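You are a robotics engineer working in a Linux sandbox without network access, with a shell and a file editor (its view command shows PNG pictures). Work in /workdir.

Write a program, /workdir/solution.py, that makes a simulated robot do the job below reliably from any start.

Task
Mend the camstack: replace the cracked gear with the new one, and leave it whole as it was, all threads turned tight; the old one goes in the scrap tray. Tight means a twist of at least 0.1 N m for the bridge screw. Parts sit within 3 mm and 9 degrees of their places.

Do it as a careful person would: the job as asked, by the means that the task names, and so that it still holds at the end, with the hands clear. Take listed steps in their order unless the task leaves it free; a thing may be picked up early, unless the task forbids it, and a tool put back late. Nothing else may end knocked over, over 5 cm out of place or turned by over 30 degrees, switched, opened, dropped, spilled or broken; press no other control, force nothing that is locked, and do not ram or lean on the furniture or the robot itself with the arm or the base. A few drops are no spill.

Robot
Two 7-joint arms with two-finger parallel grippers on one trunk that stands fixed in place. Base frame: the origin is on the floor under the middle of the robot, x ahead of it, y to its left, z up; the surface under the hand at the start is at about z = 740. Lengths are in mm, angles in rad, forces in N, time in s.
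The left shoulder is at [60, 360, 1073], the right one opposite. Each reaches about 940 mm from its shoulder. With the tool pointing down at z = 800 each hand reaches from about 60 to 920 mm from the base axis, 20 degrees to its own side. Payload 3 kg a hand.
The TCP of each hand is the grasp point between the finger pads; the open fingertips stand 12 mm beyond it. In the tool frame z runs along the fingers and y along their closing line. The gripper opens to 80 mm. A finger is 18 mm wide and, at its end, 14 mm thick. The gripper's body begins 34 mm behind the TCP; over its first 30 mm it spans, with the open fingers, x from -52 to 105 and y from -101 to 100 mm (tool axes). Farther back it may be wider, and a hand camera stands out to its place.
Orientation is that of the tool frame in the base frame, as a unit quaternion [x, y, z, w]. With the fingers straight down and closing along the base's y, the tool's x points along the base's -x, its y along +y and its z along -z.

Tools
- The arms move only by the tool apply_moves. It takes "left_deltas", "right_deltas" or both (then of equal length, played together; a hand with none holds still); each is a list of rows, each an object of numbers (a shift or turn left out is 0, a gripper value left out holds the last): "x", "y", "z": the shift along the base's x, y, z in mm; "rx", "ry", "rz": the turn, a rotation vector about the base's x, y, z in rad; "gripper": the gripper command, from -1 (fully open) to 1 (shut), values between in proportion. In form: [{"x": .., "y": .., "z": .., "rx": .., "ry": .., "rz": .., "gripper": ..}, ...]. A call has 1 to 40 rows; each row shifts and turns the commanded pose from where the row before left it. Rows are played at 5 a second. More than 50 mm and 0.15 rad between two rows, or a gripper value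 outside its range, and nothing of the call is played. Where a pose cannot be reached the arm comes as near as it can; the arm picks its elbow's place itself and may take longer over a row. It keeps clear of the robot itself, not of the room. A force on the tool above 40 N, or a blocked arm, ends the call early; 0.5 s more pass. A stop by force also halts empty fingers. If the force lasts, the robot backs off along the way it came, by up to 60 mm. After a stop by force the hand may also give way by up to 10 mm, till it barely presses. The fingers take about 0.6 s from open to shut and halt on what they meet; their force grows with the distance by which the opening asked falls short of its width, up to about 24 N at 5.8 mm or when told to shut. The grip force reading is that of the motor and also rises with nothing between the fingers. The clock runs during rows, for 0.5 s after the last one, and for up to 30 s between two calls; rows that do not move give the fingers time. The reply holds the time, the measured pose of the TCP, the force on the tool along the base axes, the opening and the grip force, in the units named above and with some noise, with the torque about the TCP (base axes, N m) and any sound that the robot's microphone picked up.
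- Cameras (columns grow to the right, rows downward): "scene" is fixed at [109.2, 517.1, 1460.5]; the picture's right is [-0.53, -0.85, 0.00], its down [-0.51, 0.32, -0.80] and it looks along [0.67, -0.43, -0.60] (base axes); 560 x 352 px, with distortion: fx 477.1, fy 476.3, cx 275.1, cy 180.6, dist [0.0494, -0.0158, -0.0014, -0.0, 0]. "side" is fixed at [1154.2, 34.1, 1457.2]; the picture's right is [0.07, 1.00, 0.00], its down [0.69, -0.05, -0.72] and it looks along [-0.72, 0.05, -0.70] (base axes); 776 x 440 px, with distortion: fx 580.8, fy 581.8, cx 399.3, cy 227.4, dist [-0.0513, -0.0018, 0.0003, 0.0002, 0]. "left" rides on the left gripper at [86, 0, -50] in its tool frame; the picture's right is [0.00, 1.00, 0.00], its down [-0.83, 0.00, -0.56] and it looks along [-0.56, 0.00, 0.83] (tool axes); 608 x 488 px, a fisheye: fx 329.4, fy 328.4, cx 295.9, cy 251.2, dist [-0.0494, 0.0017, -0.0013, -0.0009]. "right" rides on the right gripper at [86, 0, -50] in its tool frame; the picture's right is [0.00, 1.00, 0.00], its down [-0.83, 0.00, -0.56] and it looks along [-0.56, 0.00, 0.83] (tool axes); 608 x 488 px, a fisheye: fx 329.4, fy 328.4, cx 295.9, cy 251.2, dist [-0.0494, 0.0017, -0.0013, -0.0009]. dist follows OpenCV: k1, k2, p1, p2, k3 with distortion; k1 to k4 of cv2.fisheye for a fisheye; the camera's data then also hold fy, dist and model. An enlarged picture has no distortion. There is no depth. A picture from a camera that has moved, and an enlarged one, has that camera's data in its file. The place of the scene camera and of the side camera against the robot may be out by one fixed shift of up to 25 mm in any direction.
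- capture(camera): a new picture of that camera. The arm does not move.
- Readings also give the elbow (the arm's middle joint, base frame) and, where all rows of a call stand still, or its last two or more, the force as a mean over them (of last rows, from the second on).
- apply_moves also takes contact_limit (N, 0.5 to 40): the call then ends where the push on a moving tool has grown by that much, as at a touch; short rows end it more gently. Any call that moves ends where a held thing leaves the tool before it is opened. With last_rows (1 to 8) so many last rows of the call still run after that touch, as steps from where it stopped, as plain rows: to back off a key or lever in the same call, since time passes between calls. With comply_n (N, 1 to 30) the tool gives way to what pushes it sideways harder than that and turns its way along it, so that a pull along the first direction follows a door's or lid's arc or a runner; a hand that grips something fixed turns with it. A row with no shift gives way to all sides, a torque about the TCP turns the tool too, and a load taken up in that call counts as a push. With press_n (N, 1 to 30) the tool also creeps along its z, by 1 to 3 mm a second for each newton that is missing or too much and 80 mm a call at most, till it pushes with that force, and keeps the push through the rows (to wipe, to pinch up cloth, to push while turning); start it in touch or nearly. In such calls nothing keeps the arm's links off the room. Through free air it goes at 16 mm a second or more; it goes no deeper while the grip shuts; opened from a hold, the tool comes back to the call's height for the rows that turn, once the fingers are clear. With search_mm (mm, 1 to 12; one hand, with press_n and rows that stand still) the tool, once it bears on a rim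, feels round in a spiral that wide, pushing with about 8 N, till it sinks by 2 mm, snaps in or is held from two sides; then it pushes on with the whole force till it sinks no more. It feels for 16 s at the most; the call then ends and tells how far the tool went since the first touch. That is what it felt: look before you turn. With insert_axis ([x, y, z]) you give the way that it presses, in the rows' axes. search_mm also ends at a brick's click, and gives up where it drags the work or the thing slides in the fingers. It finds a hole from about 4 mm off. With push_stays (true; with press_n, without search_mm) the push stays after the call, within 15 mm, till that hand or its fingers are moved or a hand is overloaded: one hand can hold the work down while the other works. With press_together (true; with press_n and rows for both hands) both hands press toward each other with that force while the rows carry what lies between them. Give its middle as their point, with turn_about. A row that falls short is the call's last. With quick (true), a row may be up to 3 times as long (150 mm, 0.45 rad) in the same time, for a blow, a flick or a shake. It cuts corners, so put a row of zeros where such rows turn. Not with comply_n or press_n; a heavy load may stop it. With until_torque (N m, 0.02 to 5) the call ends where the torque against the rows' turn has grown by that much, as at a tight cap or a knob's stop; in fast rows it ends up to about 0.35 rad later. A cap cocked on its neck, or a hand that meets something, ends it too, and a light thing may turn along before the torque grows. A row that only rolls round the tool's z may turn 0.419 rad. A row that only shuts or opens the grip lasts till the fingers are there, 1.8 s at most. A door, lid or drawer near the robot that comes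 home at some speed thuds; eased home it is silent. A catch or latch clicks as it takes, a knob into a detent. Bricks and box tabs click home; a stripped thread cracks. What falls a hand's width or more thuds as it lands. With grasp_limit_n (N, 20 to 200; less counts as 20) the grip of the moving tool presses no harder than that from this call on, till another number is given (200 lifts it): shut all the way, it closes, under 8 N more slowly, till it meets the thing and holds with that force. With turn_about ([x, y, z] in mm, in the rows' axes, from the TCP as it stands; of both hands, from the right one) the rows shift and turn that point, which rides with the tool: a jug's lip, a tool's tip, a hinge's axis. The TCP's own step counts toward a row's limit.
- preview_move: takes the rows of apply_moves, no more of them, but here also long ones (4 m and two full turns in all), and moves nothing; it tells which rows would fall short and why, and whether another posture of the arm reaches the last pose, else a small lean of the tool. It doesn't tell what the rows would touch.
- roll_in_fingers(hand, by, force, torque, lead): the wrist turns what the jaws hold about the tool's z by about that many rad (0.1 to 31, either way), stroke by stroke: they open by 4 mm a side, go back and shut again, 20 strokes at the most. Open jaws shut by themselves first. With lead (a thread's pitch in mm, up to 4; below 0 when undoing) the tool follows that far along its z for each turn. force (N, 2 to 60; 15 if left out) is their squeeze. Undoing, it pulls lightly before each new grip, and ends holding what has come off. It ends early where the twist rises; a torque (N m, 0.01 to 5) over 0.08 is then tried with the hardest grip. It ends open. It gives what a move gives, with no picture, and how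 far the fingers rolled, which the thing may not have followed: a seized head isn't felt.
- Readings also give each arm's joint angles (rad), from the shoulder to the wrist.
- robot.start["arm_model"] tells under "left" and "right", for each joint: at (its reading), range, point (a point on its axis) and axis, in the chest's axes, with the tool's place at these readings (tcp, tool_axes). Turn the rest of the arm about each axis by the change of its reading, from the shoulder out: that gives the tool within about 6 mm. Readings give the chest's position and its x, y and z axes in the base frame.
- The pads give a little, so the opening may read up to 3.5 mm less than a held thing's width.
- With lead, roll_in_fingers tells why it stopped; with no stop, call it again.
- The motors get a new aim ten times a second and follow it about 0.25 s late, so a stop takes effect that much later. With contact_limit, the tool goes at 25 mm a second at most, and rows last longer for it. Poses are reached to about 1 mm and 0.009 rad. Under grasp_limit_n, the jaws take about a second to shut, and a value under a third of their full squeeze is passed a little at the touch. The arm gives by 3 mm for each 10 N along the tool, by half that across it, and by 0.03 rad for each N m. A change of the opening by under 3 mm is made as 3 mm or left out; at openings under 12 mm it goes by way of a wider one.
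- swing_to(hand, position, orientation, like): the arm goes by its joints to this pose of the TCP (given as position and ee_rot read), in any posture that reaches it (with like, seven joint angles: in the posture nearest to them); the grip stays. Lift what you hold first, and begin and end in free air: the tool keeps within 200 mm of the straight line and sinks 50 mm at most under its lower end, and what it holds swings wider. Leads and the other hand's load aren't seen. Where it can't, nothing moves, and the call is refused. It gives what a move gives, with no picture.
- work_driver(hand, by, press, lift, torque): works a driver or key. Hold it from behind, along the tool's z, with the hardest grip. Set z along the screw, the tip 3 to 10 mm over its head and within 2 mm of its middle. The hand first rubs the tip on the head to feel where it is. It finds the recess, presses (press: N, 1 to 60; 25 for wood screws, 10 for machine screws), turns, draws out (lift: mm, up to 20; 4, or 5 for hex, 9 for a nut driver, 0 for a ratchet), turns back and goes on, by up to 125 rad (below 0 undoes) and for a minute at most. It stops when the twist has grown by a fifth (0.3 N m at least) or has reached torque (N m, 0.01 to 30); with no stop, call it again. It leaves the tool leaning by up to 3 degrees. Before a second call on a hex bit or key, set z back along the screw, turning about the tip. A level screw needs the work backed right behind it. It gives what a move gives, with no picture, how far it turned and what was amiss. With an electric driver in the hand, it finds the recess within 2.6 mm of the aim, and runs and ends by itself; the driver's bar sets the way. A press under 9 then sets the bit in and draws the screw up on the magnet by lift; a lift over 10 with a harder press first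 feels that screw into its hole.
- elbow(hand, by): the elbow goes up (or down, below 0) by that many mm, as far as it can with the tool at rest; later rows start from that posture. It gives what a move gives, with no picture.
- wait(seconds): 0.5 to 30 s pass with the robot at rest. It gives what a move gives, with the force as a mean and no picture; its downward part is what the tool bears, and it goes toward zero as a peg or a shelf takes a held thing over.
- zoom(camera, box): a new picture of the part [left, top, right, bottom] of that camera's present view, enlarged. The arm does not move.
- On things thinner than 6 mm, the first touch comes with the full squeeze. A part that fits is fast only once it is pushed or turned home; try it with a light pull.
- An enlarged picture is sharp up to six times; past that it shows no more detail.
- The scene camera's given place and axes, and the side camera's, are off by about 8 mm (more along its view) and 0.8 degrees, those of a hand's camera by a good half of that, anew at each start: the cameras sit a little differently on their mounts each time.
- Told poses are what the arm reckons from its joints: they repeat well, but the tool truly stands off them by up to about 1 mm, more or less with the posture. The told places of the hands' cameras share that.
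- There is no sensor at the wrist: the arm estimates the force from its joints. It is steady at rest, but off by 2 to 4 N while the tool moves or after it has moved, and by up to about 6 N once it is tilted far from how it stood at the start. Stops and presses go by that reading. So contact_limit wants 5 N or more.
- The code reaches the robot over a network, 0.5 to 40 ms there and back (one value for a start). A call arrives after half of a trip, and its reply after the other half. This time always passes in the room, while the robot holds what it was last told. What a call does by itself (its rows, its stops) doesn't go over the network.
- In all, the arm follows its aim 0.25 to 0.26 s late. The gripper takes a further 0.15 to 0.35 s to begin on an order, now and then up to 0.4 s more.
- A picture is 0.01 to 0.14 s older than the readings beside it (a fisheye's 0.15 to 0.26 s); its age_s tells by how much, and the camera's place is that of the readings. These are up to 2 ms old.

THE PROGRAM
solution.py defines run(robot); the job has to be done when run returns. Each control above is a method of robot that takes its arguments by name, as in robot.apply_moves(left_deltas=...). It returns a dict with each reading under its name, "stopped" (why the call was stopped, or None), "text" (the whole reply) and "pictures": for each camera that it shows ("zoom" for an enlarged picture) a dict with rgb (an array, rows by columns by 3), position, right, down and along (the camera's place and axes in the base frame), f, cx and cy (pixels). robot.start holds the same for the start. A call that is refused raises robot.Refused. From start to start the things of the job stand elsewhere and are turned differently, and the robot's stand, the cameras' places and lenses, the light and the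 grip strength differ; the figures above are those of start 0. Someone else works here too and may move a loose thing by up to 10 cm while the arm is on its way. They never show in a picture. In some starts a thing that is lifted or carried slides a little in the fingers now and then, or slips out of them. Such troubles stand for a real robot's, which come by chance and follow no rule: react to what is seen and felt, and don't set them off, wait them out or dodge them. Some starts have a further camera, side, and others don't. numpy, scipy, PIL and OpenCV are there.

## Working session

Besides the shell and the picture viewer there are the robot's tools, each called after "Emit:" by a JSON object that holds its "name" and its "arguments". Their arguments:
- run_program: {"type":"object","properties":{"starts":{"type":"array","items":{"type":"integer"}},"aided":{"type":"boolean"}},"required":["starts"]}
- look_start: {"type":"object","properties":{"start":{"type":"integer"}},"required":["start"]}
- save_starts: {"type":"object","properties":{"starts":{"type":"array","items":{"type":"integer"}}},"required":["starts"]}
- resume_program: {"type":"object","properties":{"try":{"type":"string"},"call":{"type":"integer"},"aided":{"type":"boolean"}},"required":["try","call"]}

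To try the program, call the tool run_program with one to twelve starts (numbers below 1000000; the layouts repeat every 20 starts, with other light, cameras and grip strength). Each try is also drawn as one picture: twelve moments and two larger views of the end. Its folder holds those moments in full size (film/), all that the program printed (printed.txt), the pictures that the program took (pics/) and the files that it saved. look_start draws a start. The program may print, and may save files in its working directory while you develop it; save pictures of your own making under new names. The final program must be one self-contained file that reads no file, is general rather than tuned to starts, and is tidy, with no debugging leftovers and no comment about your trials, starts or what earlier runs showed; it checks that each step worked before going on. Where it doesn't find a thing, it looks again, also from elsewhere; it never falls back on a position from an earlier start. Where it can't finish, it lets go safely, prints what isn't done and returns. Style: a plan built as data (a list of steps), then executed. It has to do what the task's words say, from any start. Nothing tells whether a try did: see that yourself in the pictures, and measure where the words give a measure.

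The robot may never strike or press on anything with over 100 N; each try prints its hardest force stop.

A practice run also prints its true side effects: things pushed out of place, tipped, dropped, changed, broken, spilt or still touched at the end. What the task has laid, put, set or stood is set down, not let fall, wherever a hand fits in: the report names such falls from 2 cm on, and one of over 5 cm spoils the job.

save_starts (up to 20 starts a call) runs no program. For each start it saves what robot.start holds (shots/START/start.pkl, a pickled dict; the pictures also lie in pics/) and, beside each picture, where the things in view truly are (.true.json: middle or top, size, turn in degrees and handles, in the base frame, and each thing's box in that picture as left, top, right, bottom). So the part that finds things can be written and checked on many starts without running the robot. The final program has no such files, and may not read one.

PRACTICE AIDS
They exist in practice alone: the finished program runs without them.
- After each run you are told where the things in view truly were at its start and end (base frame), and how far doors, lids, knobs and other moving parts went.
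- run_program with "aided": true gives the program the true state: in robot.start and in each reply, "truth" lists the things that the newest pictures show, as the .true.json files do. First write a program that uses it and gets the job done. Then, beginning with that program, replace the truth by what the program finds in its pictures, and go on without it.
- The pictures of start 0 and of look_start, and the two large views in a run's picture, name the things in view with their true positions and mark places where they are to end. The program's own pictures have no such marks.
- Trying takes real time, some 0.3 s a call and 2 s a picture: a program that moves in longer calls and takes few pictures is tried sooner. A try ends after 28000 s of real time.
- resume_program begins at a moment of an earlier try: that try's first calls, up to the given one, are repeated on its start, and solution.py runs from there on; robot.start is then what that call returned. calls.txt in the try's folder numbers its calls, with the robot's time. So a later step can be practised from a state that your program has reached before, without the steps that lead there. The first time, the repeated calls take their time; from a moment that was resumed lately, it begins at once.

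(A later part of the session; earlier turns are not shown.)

Emit:
{"name": "run_program", "arguments": {"starts": [84,85,86,87,88,89,90,91,92,93,94,95]}}

```text
start 84: the program ran to its end; ended at 1471 s after 541 calls; force stops 0; side effects: none; picture: runs/040_start84/film.png
truly, at the start (base frame, mm): new gear middle [677.0, -72.0, 747.0], turned 149.0 degrees; red zigzag cam middle [680.0, 100.0, 783.0], turned -90.0 degrees; yellow scallop cam middle [680.0, 100.0, 794.0], turned -90.0 degrees; green blind hem cam middle [680.0, 100.0, 805.0], turned -90.0 degrees; blue wave cam middle [680.0, 100.0, 816.0], turned -90.0 degrees; bearing bridge middle [680.0, 100.0, 827.0], turned -90.0 degrees; bridge screw middle [680.0, 152.0, 826.0], turned -90.0 degrees; bridge screw middle [680.0, 48.0, 826.0], turned -90.0 degrees; cracked gear middle [680.0, 100.0, 771.0], turned -90.0 degrees; scrap top [545.0, -189.0, 744.0], turned -82.0 degrees; scrap tray middle [545.0, -189.0, 754.0], turned -82.0 degrees; cross screwdriver middle [701.0, -226.0, 755.0], turned 114.0 degrees
truly, at the end (base frame, mm): new gear middle [680.0, 101.0, 771.0], turned 90.0 degrees; red zigzag cam middle [680.0, 100.0, 784.0], turned -90.0 degrees; yellow scallop cam middle [680.0, 100.0, 795.0], turned -90.0 degrees; green blind hem cam middle [680.0, 101.0, 806.0], turned -90.0 degrees; blue wave cam middle [680.0, 101.0, 817.0], turned -90.0 degrees; bearing bridge middle [680.0, 100.0, 827.0], turned -90.0 degrees; bridge screw middle [680.0, 152.0, 826.0], turned -92.0 degrees; bridge screw middle [680.0, 48.0, 826.0], turned -112.0 degrees; cracked gear middle [544.0, -184.0, 751.0], turned -127.0 degrees; scrap top [545.0, -189.0, 744.0],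 turned -82.0 degrees; screw block middle [671.0, 420.0, 745.0], turned 0.0 degrees; scrap tray middle [545.0, -189.0, 754.0], turned -82.0 degrees; cross screwdriver middle [699.0, -226.0, 755.0], turned 114.0 degrees
The camstack is mended.

start 85: the program ran to its end; ended at 1531 s after 589 calls; force stops 0; side effects: none; picture: runs/040_start85/film.png
truly, at the start (base frame, mm): new gear middle [584.0, -47.0, 747.0], turned 44.0 degrees; red zigzag cam middle [680.0, 100.0, 783.0], turned -90.0 degrees; yellow scallop cam middle [680.0, 100.0, 794.0], turned -90.0 degrees; green blind hem cam middle [680.0, 100.0, 805.0], turned -90.0 degrees; blue wave cam middle [680.0, 100.0, 816.0], turned -90.0 degrees; bearing bridge middle [680.0, 100.0, 827.0], turned -90.0 degrees; bridge screw middle [680.0, 152.0, 826.0], turned -90.0 degrees; bridge screw middle [680.0, 48.0, 826.0], turned -90.0 degrees; cracked gear middle [680.0, 100.0, 771.0], turned -90.0 degrees; scrap top [673.0, -171.0, 744.0], turned 31.0 degrees; scrap tray middle [673.0, -171.0, 754.0], turned 31.0 degrees; screw block middle [670.0, 420.0, 745.0], turned 0.0 degrees; cross screwdriver middle [804.0, -147.0, 755.0], turned 87.0 degrees
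truly, at the end (base frame, mm): new gear middle [680.0, 100.0, 771.0], turned 0.0 degrees; red zigzag cam middle [680.0, 100.0, 784.0], turned -91.0 degrees; yellow scallop cam middle [680.0, 100.0, 795.0], turned -90.0 degrees; green blind hem cam middle [680.0, 100.0, 806.0], turned -90.0 degrees; blue wave cam middle [680.0, 100.0, 817.0], turned -90.0 degrees; bearing bridge middle [680.0, 100.0, 827.0], turned -90.0 degrees; bridge screw middle [680.0, 152.0, 826.0], turned -109.0 degrees; bridge screw middle [680.0, 48.0, 826.0], turned 99.0 degrees; cracked gear middle [675.0, -172.0, 751.0], turned -104.0 degrees; scrap top [673.0, -171.0, 744.0], turned 31.0 degrees; screw block middle [672.0, 421.0, 745.0], turned 0.0 degrees; scrap tray middle [673.0, -171.0, 754.0], turned 31.0 degrees
put in the right screw: the left hand did not get to its aim (it fell short)
put in the right screw: the fallen screw first had to be drawn clear
The camstack is mended.

start 86: the program ran to its end; ended at 1493 s after 557 calls; force stops 0; side effects: none; picture: runs/040_start86/film.png
truly, at the start (base frame, mm): new gear middle [758.0, -129.0, 747.0], turned -17.0 degrees; red zigzag cam middle [680.0, 0.0, 783.0], turned -90.0 degrees; yellow scallop cam middle [680.0, 0.0, 794.0], turned -90.0 degrees; green blind hem cam middle [680.0, 0.0, 805.0], turned -90.0 degrees; blue wave cam middle [680.0, 0.0, 816.0], turned -90.0 degrees; bearing bridge middle [680.0, 0.0, 827.0], turned -90.0 degrees; bridge screw middle [680.0, 52.0, 826.0], turned -90.0 degrees; bridge screw middle [680.0, -52.0, 826.0], turned -90.0 degrees; cracked gear middle [680.0, 0.0, 771.0], turned -90.0 degrees; scrap top [616.0, -214.0, 744.0], turned 103.0 degrees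; screw block middle [670.0, 320.0, 745.0], turned 0.0 degrees; leaflet middle [930.0, 94.0, 873.0], turned -84.0 degrees; scrap tray middle [616.0, -214.0, 754.0], turned 103.0 degrees; cross screwdriver middle [774.0, -298.0, 755.0], turned 90.0 degrees
truly, at the end (base frame, mm): new gear middle [680.0, 0.0, 771.0], turned 1.0 degrees; red zigzag cam middle [680.0, 0.0, 784.0], turned -90.0 degrees; yellow scallop cam middle [680.0, 0.0, 795.0], turned -90.0 degrees; green blind hem cam middle [680.0, 0.0, 806.0], turned -90.0 degrees; blue wave cam middle [680.0, 0.0, 817.0], turned -90.0 degrees; bearing bridge middle [680.0, 0.0, 827.0], turned -89.0 degrees; bridge screw middle [680.0, 52.0, 826.0], turned -120.0 degrees; bridge screw middle [680.0, -52.0, 826.0], turned -112.0 degrees; cracked gear middle [622.0, -215.0, 751.0], turned -117.0 degrees; scrap top [616.0, -214.0, 744.0], turned 103.0 degrees; screw block middle [672.0, 320.0, 745.0], turned 0.0 degrees; scrap tray middle [616.0, -214.0, 754.0], turned 103.0 degrees; cross screwdriver middle [774.0, -297.0, 755.0], turned 89.0 degrees
The camstack is mended.

start 87: the program ran to its end; ended at 1519 s after 554 calls; force stops 0; side effects: none; picture: runs/040_start87/film.png
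truly, at the start (base frame, mm): new gear middle [731.0, -91.0, 747.0], turned -157.0 degrees; red zigzag cam middle [680.0, 50.0, 783.0], turned -90.0 degrees; yellow scallop cam middle [680.0, 50.0, 794.0], turned -90.0 degrees; green blind hem cam middle [680.0, 50.0, 805.0], turned -90.0 degrees; blue wave cam middle [680.0, 50.0, 816.0], turned -90.0 degrees; bearing bridge middle [680.0, 50.0, 827.0], turned -90.0 degrees; bridge screw middle [680.0, 102.0, 826.0], turned -90.0 degrees; bridge screw middle [680.0, -2.0, 826.0], turned -90.0 degrees; cracked gear middle [680.0, 50.0, 771.0], turned -90.0 degrees; scrap top [598.0, -211.0, 744.0], turned -81.0 degrees; scrap tray middle [598.0, -211.0, 754.0], turned -81.0 degrees; cross screwdriver middle [744.0, -241.0, 755.0], turned 57.0 degrees; screw block middle [670.0, 370.0, 745.0], turned 0.0 degrees
truly, at the end (base frame, mm): new gear middle [680.0, 50.0, 771.0], turned -180.0 degrees; red zigzag cam middle [680.0, 51.0, 784.0], turned -90.0 degrees; yellow scallop cam middle [680.0, 50.0, 795.0], turned -90.0 degrees; green blind hem cam middle [680.0, 50.0, 806.0], turned -90.0 degrees; blue wave cam middle [680.0, 50.0, 817.0], turned -90.0 degrees; bearing bridge middle [680.0, 50.0, 827.0], turned -89.0 degrees; bridge screw middle [680.0, 102.0, 826.0], turned -111.0 degrees; bridge screw middle [680.0, -2.0, 826.0], turned -145.0 degrees; cracked gear middle [600.0, -210.0, 751.0], turned -125.0 degrees; scrap top [598.0, -211.0, 744.0], turned -81.0 degrees; screw block middle [672.0, 370.0, 745.0], turned 0.0 degrees; scrap tray middle [598.0, -211.0, 754.0], turned -81.0 degrees; cross screwdriver middle [742.0, -241.0, 755.0], turned 56.0 degrees
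The camstack is mended.

start 88: the program ran to its end; ended at 1670 s after 595 calls; force stops 0; side effects: none; picture: runs/040_start88/film.png
truly, at the start (base frame, mm): new gear middle [614.0, 110.0, 747.0], turned -73.0 degrees; red zigzag cam middle [780.0, 100.0, 783.0], turned -90.0 degrees; yellow scallop cam middle [780.0, 100.0, 794.0], turned -90.0 degrees; green blind hem cam middle [780.0, 100.0, 805.0], turned -90.0 degrees; blue wave cam middle [780.0, 100.0, 816.0], turned -90.0 degrees; bearing bridge middle [780.0, 100.0, 827.0], turned -90.0 degrees; bridge screw middle [780.0, 152.0, 826.0], turned -90.0 degrees; bridge screw middle [780.0, 48.0, 826.0], turned -90.0 degrees; cracked gear middle [780.0, 100.0, 771.0], turned -90.0 degrees; scrap top [794.0, -102.0, 744.0], turned -111.0 degrees; scrap tray middle [794.0, -102.0, 754.0], turned -111.0 degrees
truly, at the end (base frame, mm): new gear middle [780.0, 100.0, 771.0], turned -90.0 degrees; red zigzag cam middle [780.0, 100.0, 784.0], turned -90.0 degrees; yellow scallop cam middle [780.0, 100.0, 795.0], turned -90.0 degrees; green blind hem cam middle [780.0, 100.0, 806.0], turned -90.0 degrees; blue wave cam middle [780.0, 100.0, 817.0], turned -90.0 degrees; bearing bridge middle [779.0, 100.0, 827.0], turned -89.0 degrees; bridge screw middle [780.0, 152.0, 826.0], turned -135.0 degrees; bridge screw middle [780.0, 48.0, 826.0], turned -119.0 degrees; cracked gear middle [795.0, -100.0, 751.0], turned -156.0 degrees; scrap top [794.0, -102.0, 744.0], turned -111.0 degrees; screw block middle [771.0, 420.0, 745.0], turned 0.0 degrees
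put on the bridge: the bridge has left the fingers
put the screwdriver back: the screwdriver has left the fingers
The camstack is mended.

start 89: the program ran to its end; ended at 1449 s after 536 calls; force stops 0; side effects: none; picture: runs/040_start89/film.png
truly, at the start (base frame, mm): new gear middle [604.0, -88.0, 747.0], turned -32.0 degrees; red zigzag cam middle [730.0, 50.0, 783.0], turned -90.0 degrees; yellow scallop cam middle [730.0, 50.0, 794.0], turned -90.0 degrees; green blind hem cam middle [730.0, 50.0, 805.0], turned -90.0 degrees; blue wave cam middle [730.0, 50.0, 816.0], turned -90.0 degrees; bearing bridge middle [730.0, 50.0, 827.0], turned -90.0 degrees; bridge screw middle [730.0, 102.0, 826.0], turned -90.0 degrees; bridge screw middle [730.0, -2.0, 826.0], turned -90.0 degrees; cracked gear middle [730.0, 50.0, 771.0], turned -90.0 degrees; scrap top [611.0, -230.0, 744.0], turned -58.0 degrees; scrap tray middle [611.0, -230.0, 754.0], turned -58.0 degrees; screw block middle [720.0, 370.0, 745.0], turned 0.0 degrees; cross screwdriver middle [832.0, -246.0, 755.0], turned 79.0 degrees; leaflet middle [970.0, 145.0, 873.0], turned -97.0 degrees
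truly, at the end (base frame, mm): new gear middle [730.0, 50.0, 771.0], turned -1.0 degrees; red zigzag cam middle [730.0, 50.0, 784.0], turned -90.0 degrees; yellow scallop cam middle [730.0, 50.0, 795.0], turned -90.0 degrees; green blind hem cam middle [730.0, 50.0, 806.0], turned -90.0 degrees; blue wave cam middle [730.0, 50.0, 817.0], turned -90.0 degrees; bearing bridge middle [730.0, 50.0, 827.0], turned -89.0 degrees; bridge screw middle [730.0, 102.0, 826.0], turned -148.0 degrees; bridge screw middle [730.0, -2.0, 826.0], turned -107.0 degrees; cracked gear middle [611.0, -227.0, 751.0], turned -103.0 degrees; scrap top [611.0, -230.0, 744.0], turned -58.0 degrees; scrap tray middle [611.0, -230.0, 754.0], turned -58.0 degrees; screw block middle [723.0, 370.0, 745.0], turned 0.0 degrees
The camstack is mended.

start 90: the program ran to its end; ended at 1530 s after 584 calls; force stops 0; side effects: none; picture: runs/040_start90/film.png
truly, at the start (base frame, mm): new gear middle [816.0, -107.0, 747.0], turned 168.0 degrees; red zigzag cam middle [780.0, 50.0, 783.0], turned -90.0 degrees; yellow scallop cam middle [780.0, 50.0, 794.0], turned -90.0 degrees; green blind hem cam middle [780.0, 50.0, 805.0], turned -90.0 degrees; blue wave cam middle [780.0, 50.0, 816.0], turned -90.0 degrees; bearing bridge middle [780.0, 50.0, 827.0], turned -90.0 degrees; bridge screw middle [780.0, 102.0, 826.0], turned -90.0 degrees; bridge screw middle [780.0, -2.0, 826.0], turned -90.0 degrees; cracked gear middle [780.0, 50.0, 771.0], turned -90.0 degrees; scrap top [701.0, -169.0, 744.0], turned -80.0 degrees; scrap tray middle [701.0, -169.0, 754.0], turned -80.0 degrees; cross screwdriver middle [898.0, -238.0, 755.0], turned 85.0 degrees; screw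 block middle [770.0, 370.0, 745.0], turned 0.0 degrees
truly, at the end (base frame, mm): new gear middle [780.0, 50.0, 771.0], turned -180.0 degrees; red zigzag cam middle [780.0, 50.0, 784.0], turned -90.0 degrees; yellow scallop cam middle [780.0, 50.0, 795.0], turned -90.0 degrees; green blind hem cam middle [780.0, 50.0, 806.0], turned -89.0 degrees; blue wave cam middle [780.0, 50.0, 817.0], turned -90.0 degrees; bearing bridge middle [779.0, 50.0, 827.0], turned -89.0 degrees; bridge screw middle [780.0, 102.0, 826.0], turned -128.0 degrees; bridge screw middle [780.0, -2.0, 826.0], turned -153.0 degrees; cracked gear middle [702.0, -168.0, 751.0], turned -125.0 degrees; scrap top [701.0, -169.0, 744.0], turned -80.0 degrees; screw block middle [771.0, 370.0, 745.0], turned 0.0 degrees; scrap tray middle [701.0, -169.0, 754.0], turned -80.0 degrees
The camstack is mended.

start 91: the program ran to its end; ended at 1568 s after 577 calls; force stops 0; side effects: none; picture: runs/040_start91/film.png
truly, at the start (base frame, mm): new gear middle [822.0, 5.0, 747.0], turned -57.0 degrees; red zigzag cam middle [680.0, 100.0, 783.0], turned -90.0 degrees; yellow scallop cam middle [680.0, 100.0, 794.0], turned -90.0 degrees; green blind hem cam middle [680.0, 100.0, 805.0], turned -90.0 degrees; blue wave cam middle [680.0, 100.0, 816.0], turned -90.0 degrees; bearing bridge middle [680.0, 100.0, 827.0], turned -90.0 degrees; bridge screw middle [680.0, 152.0, 826.0], turned -90.0 degrees; bridge screw middle [680.0, 48.0, 826.0], turned -90.0 degrees; cracked gear middle [680.0, 100.0, 771.0], turned -90.0 degrees; scrap top [577.0, -69.0, 744.0], turned 30.0 degrees; scrap tray middle [577.0, -69.0, 754.0], turned 30.0 degrees; cross screwdriver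 middle [758.0, -147.0, 755.0], turned 53.0 degrees; screw block middle [670.0, 420.0, 745.0], turned 0.0 degrees
truly, at the end (base frame, mm): new gear middle [680.0, 100.0, 771.0], turned -91.0 degrees; red zigzag cam middle [680.0, 100.0, 784.0], turned -91.0 degrees; yellow scallop cam middle [680.0, 100.0, 795.0], turned -90.0 degrees; green blind hem cam middle [680.0, 100.0, 806.0], turned -90.0 degrees; blue wave cam middle [680.0, 100.0, 817.0], turned -90.0 degrees; bearing bridge middle [680.0, 101.0, 827.0], turned -89.0 degrees; bridge screw middle [680.0, 152.0, 826.0], turned -120.0 degrees; bridge screw middle [680.0, 48.0, 826.0], turned 66.0 degrees; cracked gear middle [578.0, -69.0, 751.0], turned -89.0 degrees; scrap top [577.0, -69.0, 744.0], turned 30.0 degrees; screw block middle [672.0, 421.0, 745.0], turned 1.0 degrees
tighten the left screw: the screwdriver has left the fingers
The camstack is mended.

start 92: the program ran to its end; ended at 1709 s after 619 calls; force stops 0; side effects: none; picture: runs/040_start92/film.png
truly, at the start (base frame, mm): new gear middle [537.0, 25.0, 747.0], turned -105.0 degrees; red zigzag cam middle [730.0, 50.0, 783.0], turned -90.0 degrees; yellow scallop cam middle [730.0, 50.0, 794.0], turned -90.0 degrees; green blind hem cam middle [730.0, 50.0, 805.0], turned -90.0 degrees; blue wave cam middle [730.0, 50.0, 816.0], turned -90.0 degrees; bearing bridge middle [730.0, 50.0, 827.0], turned -90.0 degrees; bridge screw middle [730.0, 102.0, 826.0], turned -90.0 degrees; bridge screw middle [730.0, -2.0, 826.0], turned -90.0 degrees; cracked gear middle [730.0, 50.0, 771.0], turned -90.0 degrees; scrap top [633.0, -140.0, 744.0], turned -171.0 degrees; scrap tray middle [633.0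, -140.0, 754.0], turned -171.0 degrees; screw block middle [720.0, 370.0, 745.0], turned 0.0 degrees; cross screwdriver middle [749.0, -215.0, 755.0], turned 95.0 degrees
truly, at the end (base frame, mm): new gear middle [730.0, 50.0, 771.0], turned -90.0 degrees; red zigzag cam middle [730.0, 50.0, 784.0], turned -90.0 degrees; yellow scallop cam middle [730.0, 50.0, 795.0], turned -91.0 degrees; green blind hem cam middle [730.0, 50.0, 806.0], turned -90.0 degrees; blue wave cam middle [729.0, 50.0, 817.0], turned -90.0 degrees; bearing bridge middle [730.0, 50.0, 827.0], turned -89.0 degrees; bridge screw middle [730.0, 102.0, 826.0], turned -162.0 degrees; bridge screw middle [730.0, -2.0, 826.0], turned -118.0 degrees; cracked gear middle [638.0, -138.0, 751.0], turned -126.0 degrees; scrap top [633.0, -140.0, 744.0], turned -171.0 degrees; screw block middle [722.0, 370.0, 745.0], turned 0.0 degrees; scrap tray middle [633.0, -140.0, 754.0], turned -171.0 degrees; cross screwdriver middle [751.0, -218.0, 750.0], turned 93.0 degrees
loosen the left screw: the screwdriver has left the fingers
loosen the left screw: the screwdriver has left the fingers
take off the bridge: the bridge has left the fingers
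The camstack is mended.

start 93: the program ran to its end; ended at 1547 s after 561 calls; force stops 0; side effects: none; picture: runs/040_start93/film.png
truly, at the start (base frame, mm): new gear middle [835.0, 86.0, 747.0], turned -17.0 degrees; red zigzag cam middle [730.0, 50.0, 783.0], turned -90.0 degrees; yellow scallop cam middle [730.0, 50.0, 794.0], turned -90.0 degrees; green blind hem cam middle [730.0, 50.0, 805.0], turned -90.0 degrees; blue wave cam middle [730.0, 50.0, 816.0], turned -90.0 degrees; bearing bridge middle [730.0, 50.0, 827.0], turned -90.0 degrees; bridge screw middle [730.0, 102.0, 826.0], turned -90.0 degrees; bridge screw middle [730.0, -2.0, 826.0], turned -90.0 degrees; cracked gear middle [730.0, 50.0, 771.0], turned -90.0 degrees; scrap top [646.0, -129.0, 744.0], turned 148.0 degrees; screw block middle [720.0, 370.0, 745.0], turned 0.0 degrees; scrap tray middle [646.0, -129.0, 754.0], turned 148.0 degrees; cross screwdriver middle [791.0, -164.0, 755.0], turned 81.0 degrees
truly, at the end (base frame, mm): new gear middle [730.0, 50.0, 771.0], turned 0.0 degrees; red zigzag cam middle [730.0, 50.0, 784.0], turned -90.0 degrees; yellow scallop cam middle [730.0, 50.0, 795.0], turned -90.0 degrees; green blind hem cam middle [730.0, 50.0, 806.0], turned -90.0 degrees; blue wave cam middle [730.0, 50.0, 817.0], turned -90.0 degrees; bearing bridge middle [730.0, 50.0, 827.0], turned -89.0 degrees; bridge screw middle [730.0, 102.0, 826.0], turned -143.0 degrees; bridge screw middle [730.0, -2.0, 826.0], turned -143.0 degrees; cracked gear middle [647.0, -129.0, 751.0], turned -92.0 degrees; scrap top [646.0, -129.0, 744.0], turned 148.0 degrees; screw block middle [721.0, 370.0, 745.0], turned 0.0 degrees; scrap tray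 middle [646.0, -129.0, 754.0], turned 148.0 degrees
The camstack is mended.

start 94: the program ran to its end; ended at 1563 s after 573 calls; force stops 0; side effects: none; picture: runs/040_start94/film.png
truly, at the start (base frame, mm): new gear middle [785.0, 225.0, 747.0], turned 36.0 degrees; red zigzag cam middle [730.0, 100.0, 783.0], turned -90.0 degrees; yellow scallop cam middle [730.0, 100.0, 794.0], turned -90.0 degrees; green blind hem cam middle [730.0, 100.0, 805.0], turned -90.0 degrees; blue wave cam middle [730.0, 100.0, 816.0], turned -90.0 degrees; bearing bridge middle [730.0, 100.0, 827.0], turned -90.0 degrees; bridge screw middle [730.0, 152.0, 826.0], turned -90.0 degrees; bridge screw middle [730.0, 48.0, 826.0], turned -90.0 degrees; cracked gear middle [730.0, 100.0, 771.0], turned -90.0 degrees; scrap top [593.0, -115.0, 744.0], turned -96.0 degrees; scrap tray middle [593.0, -115.0, 754.0], turned -96.0 degrees; cross screwdriver middle [748.0, -217.0, 755.0], turned 87.0 degrees
truly, at the end (base frame, mm): new gear middle [730.0, 100.0, 771.0], turned -90.0 degrees; red zigzag cam middle [730.0, 100.0, 784.0], turned -90.0 degrees; yellow scallop cam middle [730.0, 101.0, 795.0], turned -90.0 degrees; green blind hem cam middle [730.0, 101.0, 806.0], turned -90.0 degrees; blue wave cam middle [730.0, 100.0, 817.0], turned -90.0 degrees; bearing bridge middle [729.0, 100.0, 827.0], turned -90.0 degrees; bridge screw middle [730.0, 152.0, 826.0], turned -141.0 degrees; bridge screw middle [730.0, 48.0, 826.0], turned -110.0 degrees; cracked gear middle [592.0, -111.0, 751.0], turned -126.0 degrees; scrap top [593.0, -115.0, 744.0], turned -96.0 degrees; screw block middle [723.0, 420.0, 745.0], turned 0.0 degrees; scrap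 tray middle [593.0, -115.0, 754.0], turned -96.0 degrees; cross screwdriver middle [747.0, -217.0, 748.0], turned 86.0 degrees
put the screwdriver back: the screwdriver has left the fingers
put the cracked gear in the scrap tray: the cracked gear has left the fingers
The camstack is mended.

start 95: the program ran to its end; ended at 1517 s after 551 calls; force stops 1, the hardest at 40 N; side effects: none; picture: runs/040_start95/film.png
truly, at the start (base frame, mm): new gear middle [843.0, 67.0, 747.0], turned -180.0 degrees; red zigzag cam middle [730.0, 100.0, 783.0], turned -90.0 degrees; yellow scallop cam middle [730.0, 100.0, 794.0], turned -90.0 degrees; green blind hem cam middle [730.0, 100.0, 805.0], turned -90.0 degrees; blue wave cam middle [730.0, 100.0, 816.0], turned -90.0 degrees; bearing bridge middle [730.0, 100.0, 827.0], turned -90.0 degrees; bridge screw middle [730.0, 152.0, 826.0], turned -90.0 degrees; bridge screw middle [730.0, 48.0, 826.0], turned -90.0 degrees; cracked gear middle [730.0, 100.0, 771.0], turned -90.0 degrees; scrap top [598.0, 2.0, 744.0], turned 130.0 degrees; cross screwdriver middle [760.0, -105.0, 755.0], turned 90.0 degrees; screw block middle [720.0, 420.0, 745.0], turned 0.0 degrees; scrap tray middle [598.0, 2.0, 754.0], turned 130.0 degrees
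truly, at the end (base frame, mm): new gear middle [730.0, 100.0, 771.0], turned 90.0 degrees; red zigzag cam middle [730.0, 100.0, 784.0], turned -90.0 degrees; yellow scallop cam middle [730.0, 100.0, 795.0], turned -90.0 degrees; green blind hem cam middle [730.0, 100.0, 806.0], turned -90.0 degrees; blue wave cam middle [730.0, 100.0, 817.0], turned -90.0 degrees; bearing bridge middle [729.0, 101.0, 827.0], turned -89.0 degrees; bridge screw middle [730.0, 152.0, 826.0], turned -98.0 degrees; bridge screw middle [730.0, 48.0, 826.0], turned -152.0 degrees; cracked gear middle [601.0, 3.0, 751.0], turned -50.0 degrees; scrap top [598.0, 2.0, 744.0], turned 130.0 degrees; screw block middle [722.0, 420.0, 745.0], turned 0.0 degrees
The camstack is mended.
```

```bash
cd /workdir; cp solution.py dev/solution_040.py; ls runs/040_start94 runs/040_start94/film | head -40; cat runs/040_start85/printed.txt; grep -c . runs/040_start85/calls.txt
```

```text
runs/040_start94:
calls.txt
film
film.png
pics
printed.txt
solution.py

runs/040_start94/film:
00_0s.png
01_24s.png
02_53s.png
03_79s.png
04_178s.png
05_227s.png
06_459s.png
07_614s.png
08_763s.png
09_1034s.png
10_1330s.png
11_1563s.png
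put in the right screw: the left hand did not get to its aim (it fell short)
put in the right screw: the fallen screw first had to be drawn clear
The camstack is mended.
589
```

View /workdir/runs/040_start94/film.png

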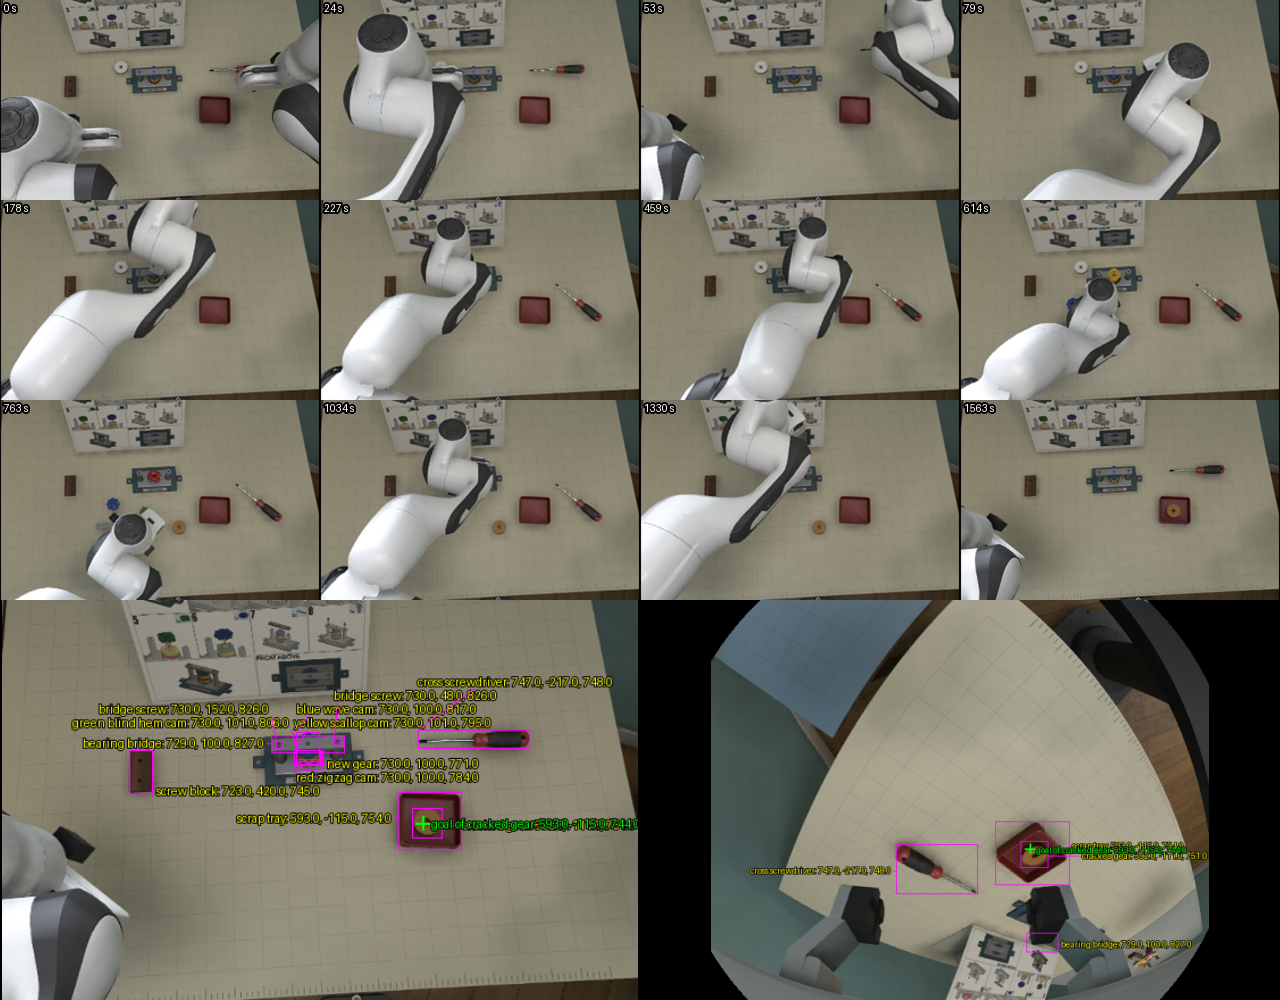

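View /workdir/runs/040_start85/film.png

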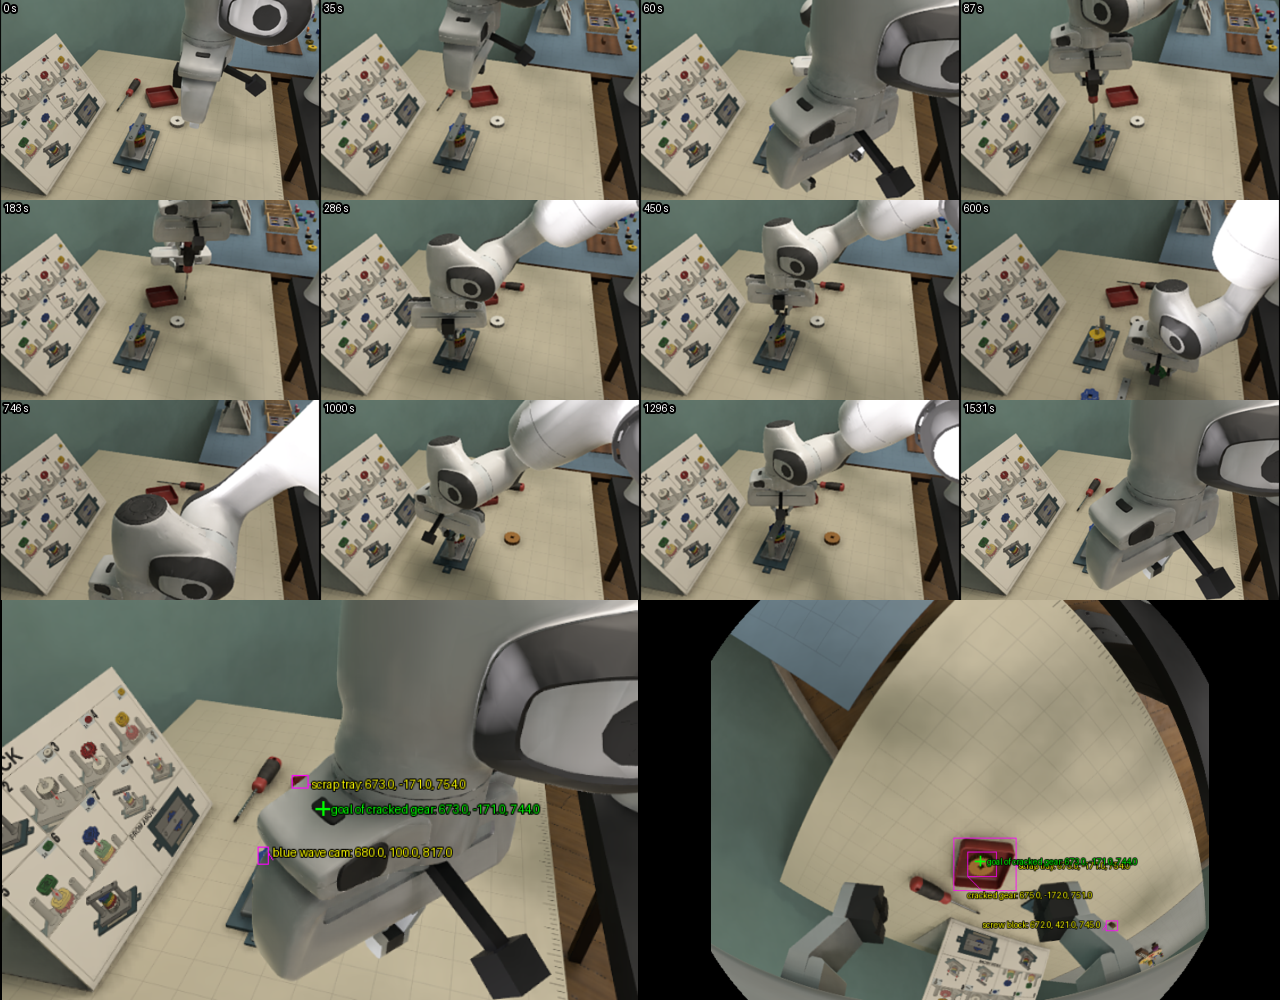

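```bash
cd /workdir && cmp solution.py dev/solution_040.py && echo "same as tested" && python3 -m py_compile solution.py && wc -l solution.py && grep -nE "open\(|pickle|truth|imwrite|imread|\.save\(|np\.load" solution.py; ls runs | tail -3; ls runs/040; grep -n "^import\|^from" solution.py
```

```text
same as tested
1875 solution.py
729:    def wide_open(self):
040_start93
040_start94
040_start95
8:from collections import Counter
9:from dataclasses import dataclass, field, replace
10:from functools import cached_property
11:from itertools import product
12:from math import acos, atan2, ceil, cos, hypot, pi, radians, sin
14:import cv2
15:import numpy as np
16:from scipy.optimize import least_squares
17:from scipy.spatial.transform import Rotationls: cannot access 'runs/040': No such file or directory
```

```bash
cd /workdir/runs/040 && for d in */; do echo "== $d"; [ -f "$d/printed.txt" ] && cut -c1-200 "$d/printed.txt" | tail -25; done
```

```text
bash: cd: /workdir/runs/040: No such file or directory
```

```bash
cd /workdir/runs && for d in 040_start*; do echo "== $d"; cut -c1-220 "$d/printed.txt" | tail -30; done
```

```text
== 040_start84
The camstack is mended.
== 040_start85
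put in the right screw: the left hand did not get to its aim (it fell short)
put in the right screw: the fallen screw first had to be drawn clear
The camstack is mended.
== 040_start86
The camstack is mended.
== 040_start87
The camstack is mended.
== 040_start88
put on the bridge: the bridge has left the fingers
put the screwdriver back: the screwdriver has left the fingers
The camstack is mended.
== 040_start89
The camstack is mended.
== 040_start90
The camstack is mended.
== 040_start91
tighten the left screw: the screwdriver has left the fingers
The camstack is mended.
== 040_start92
loosen the left screw: the screwdriver has left the fingers
loosen the left screw: the screwdriver has left the fingers
take off the bridge: the bridge has left the fingers
The camstack is mended.
== 040_start93
The camstack is mended.
== 040_start94
put the screwdriver back: the screwdriver has left the fingers
put the cracked gear in the scrap tray: the cracked gear has left the fingers
The camstack is mended.
== 040_start95
The camstack is mended.
```

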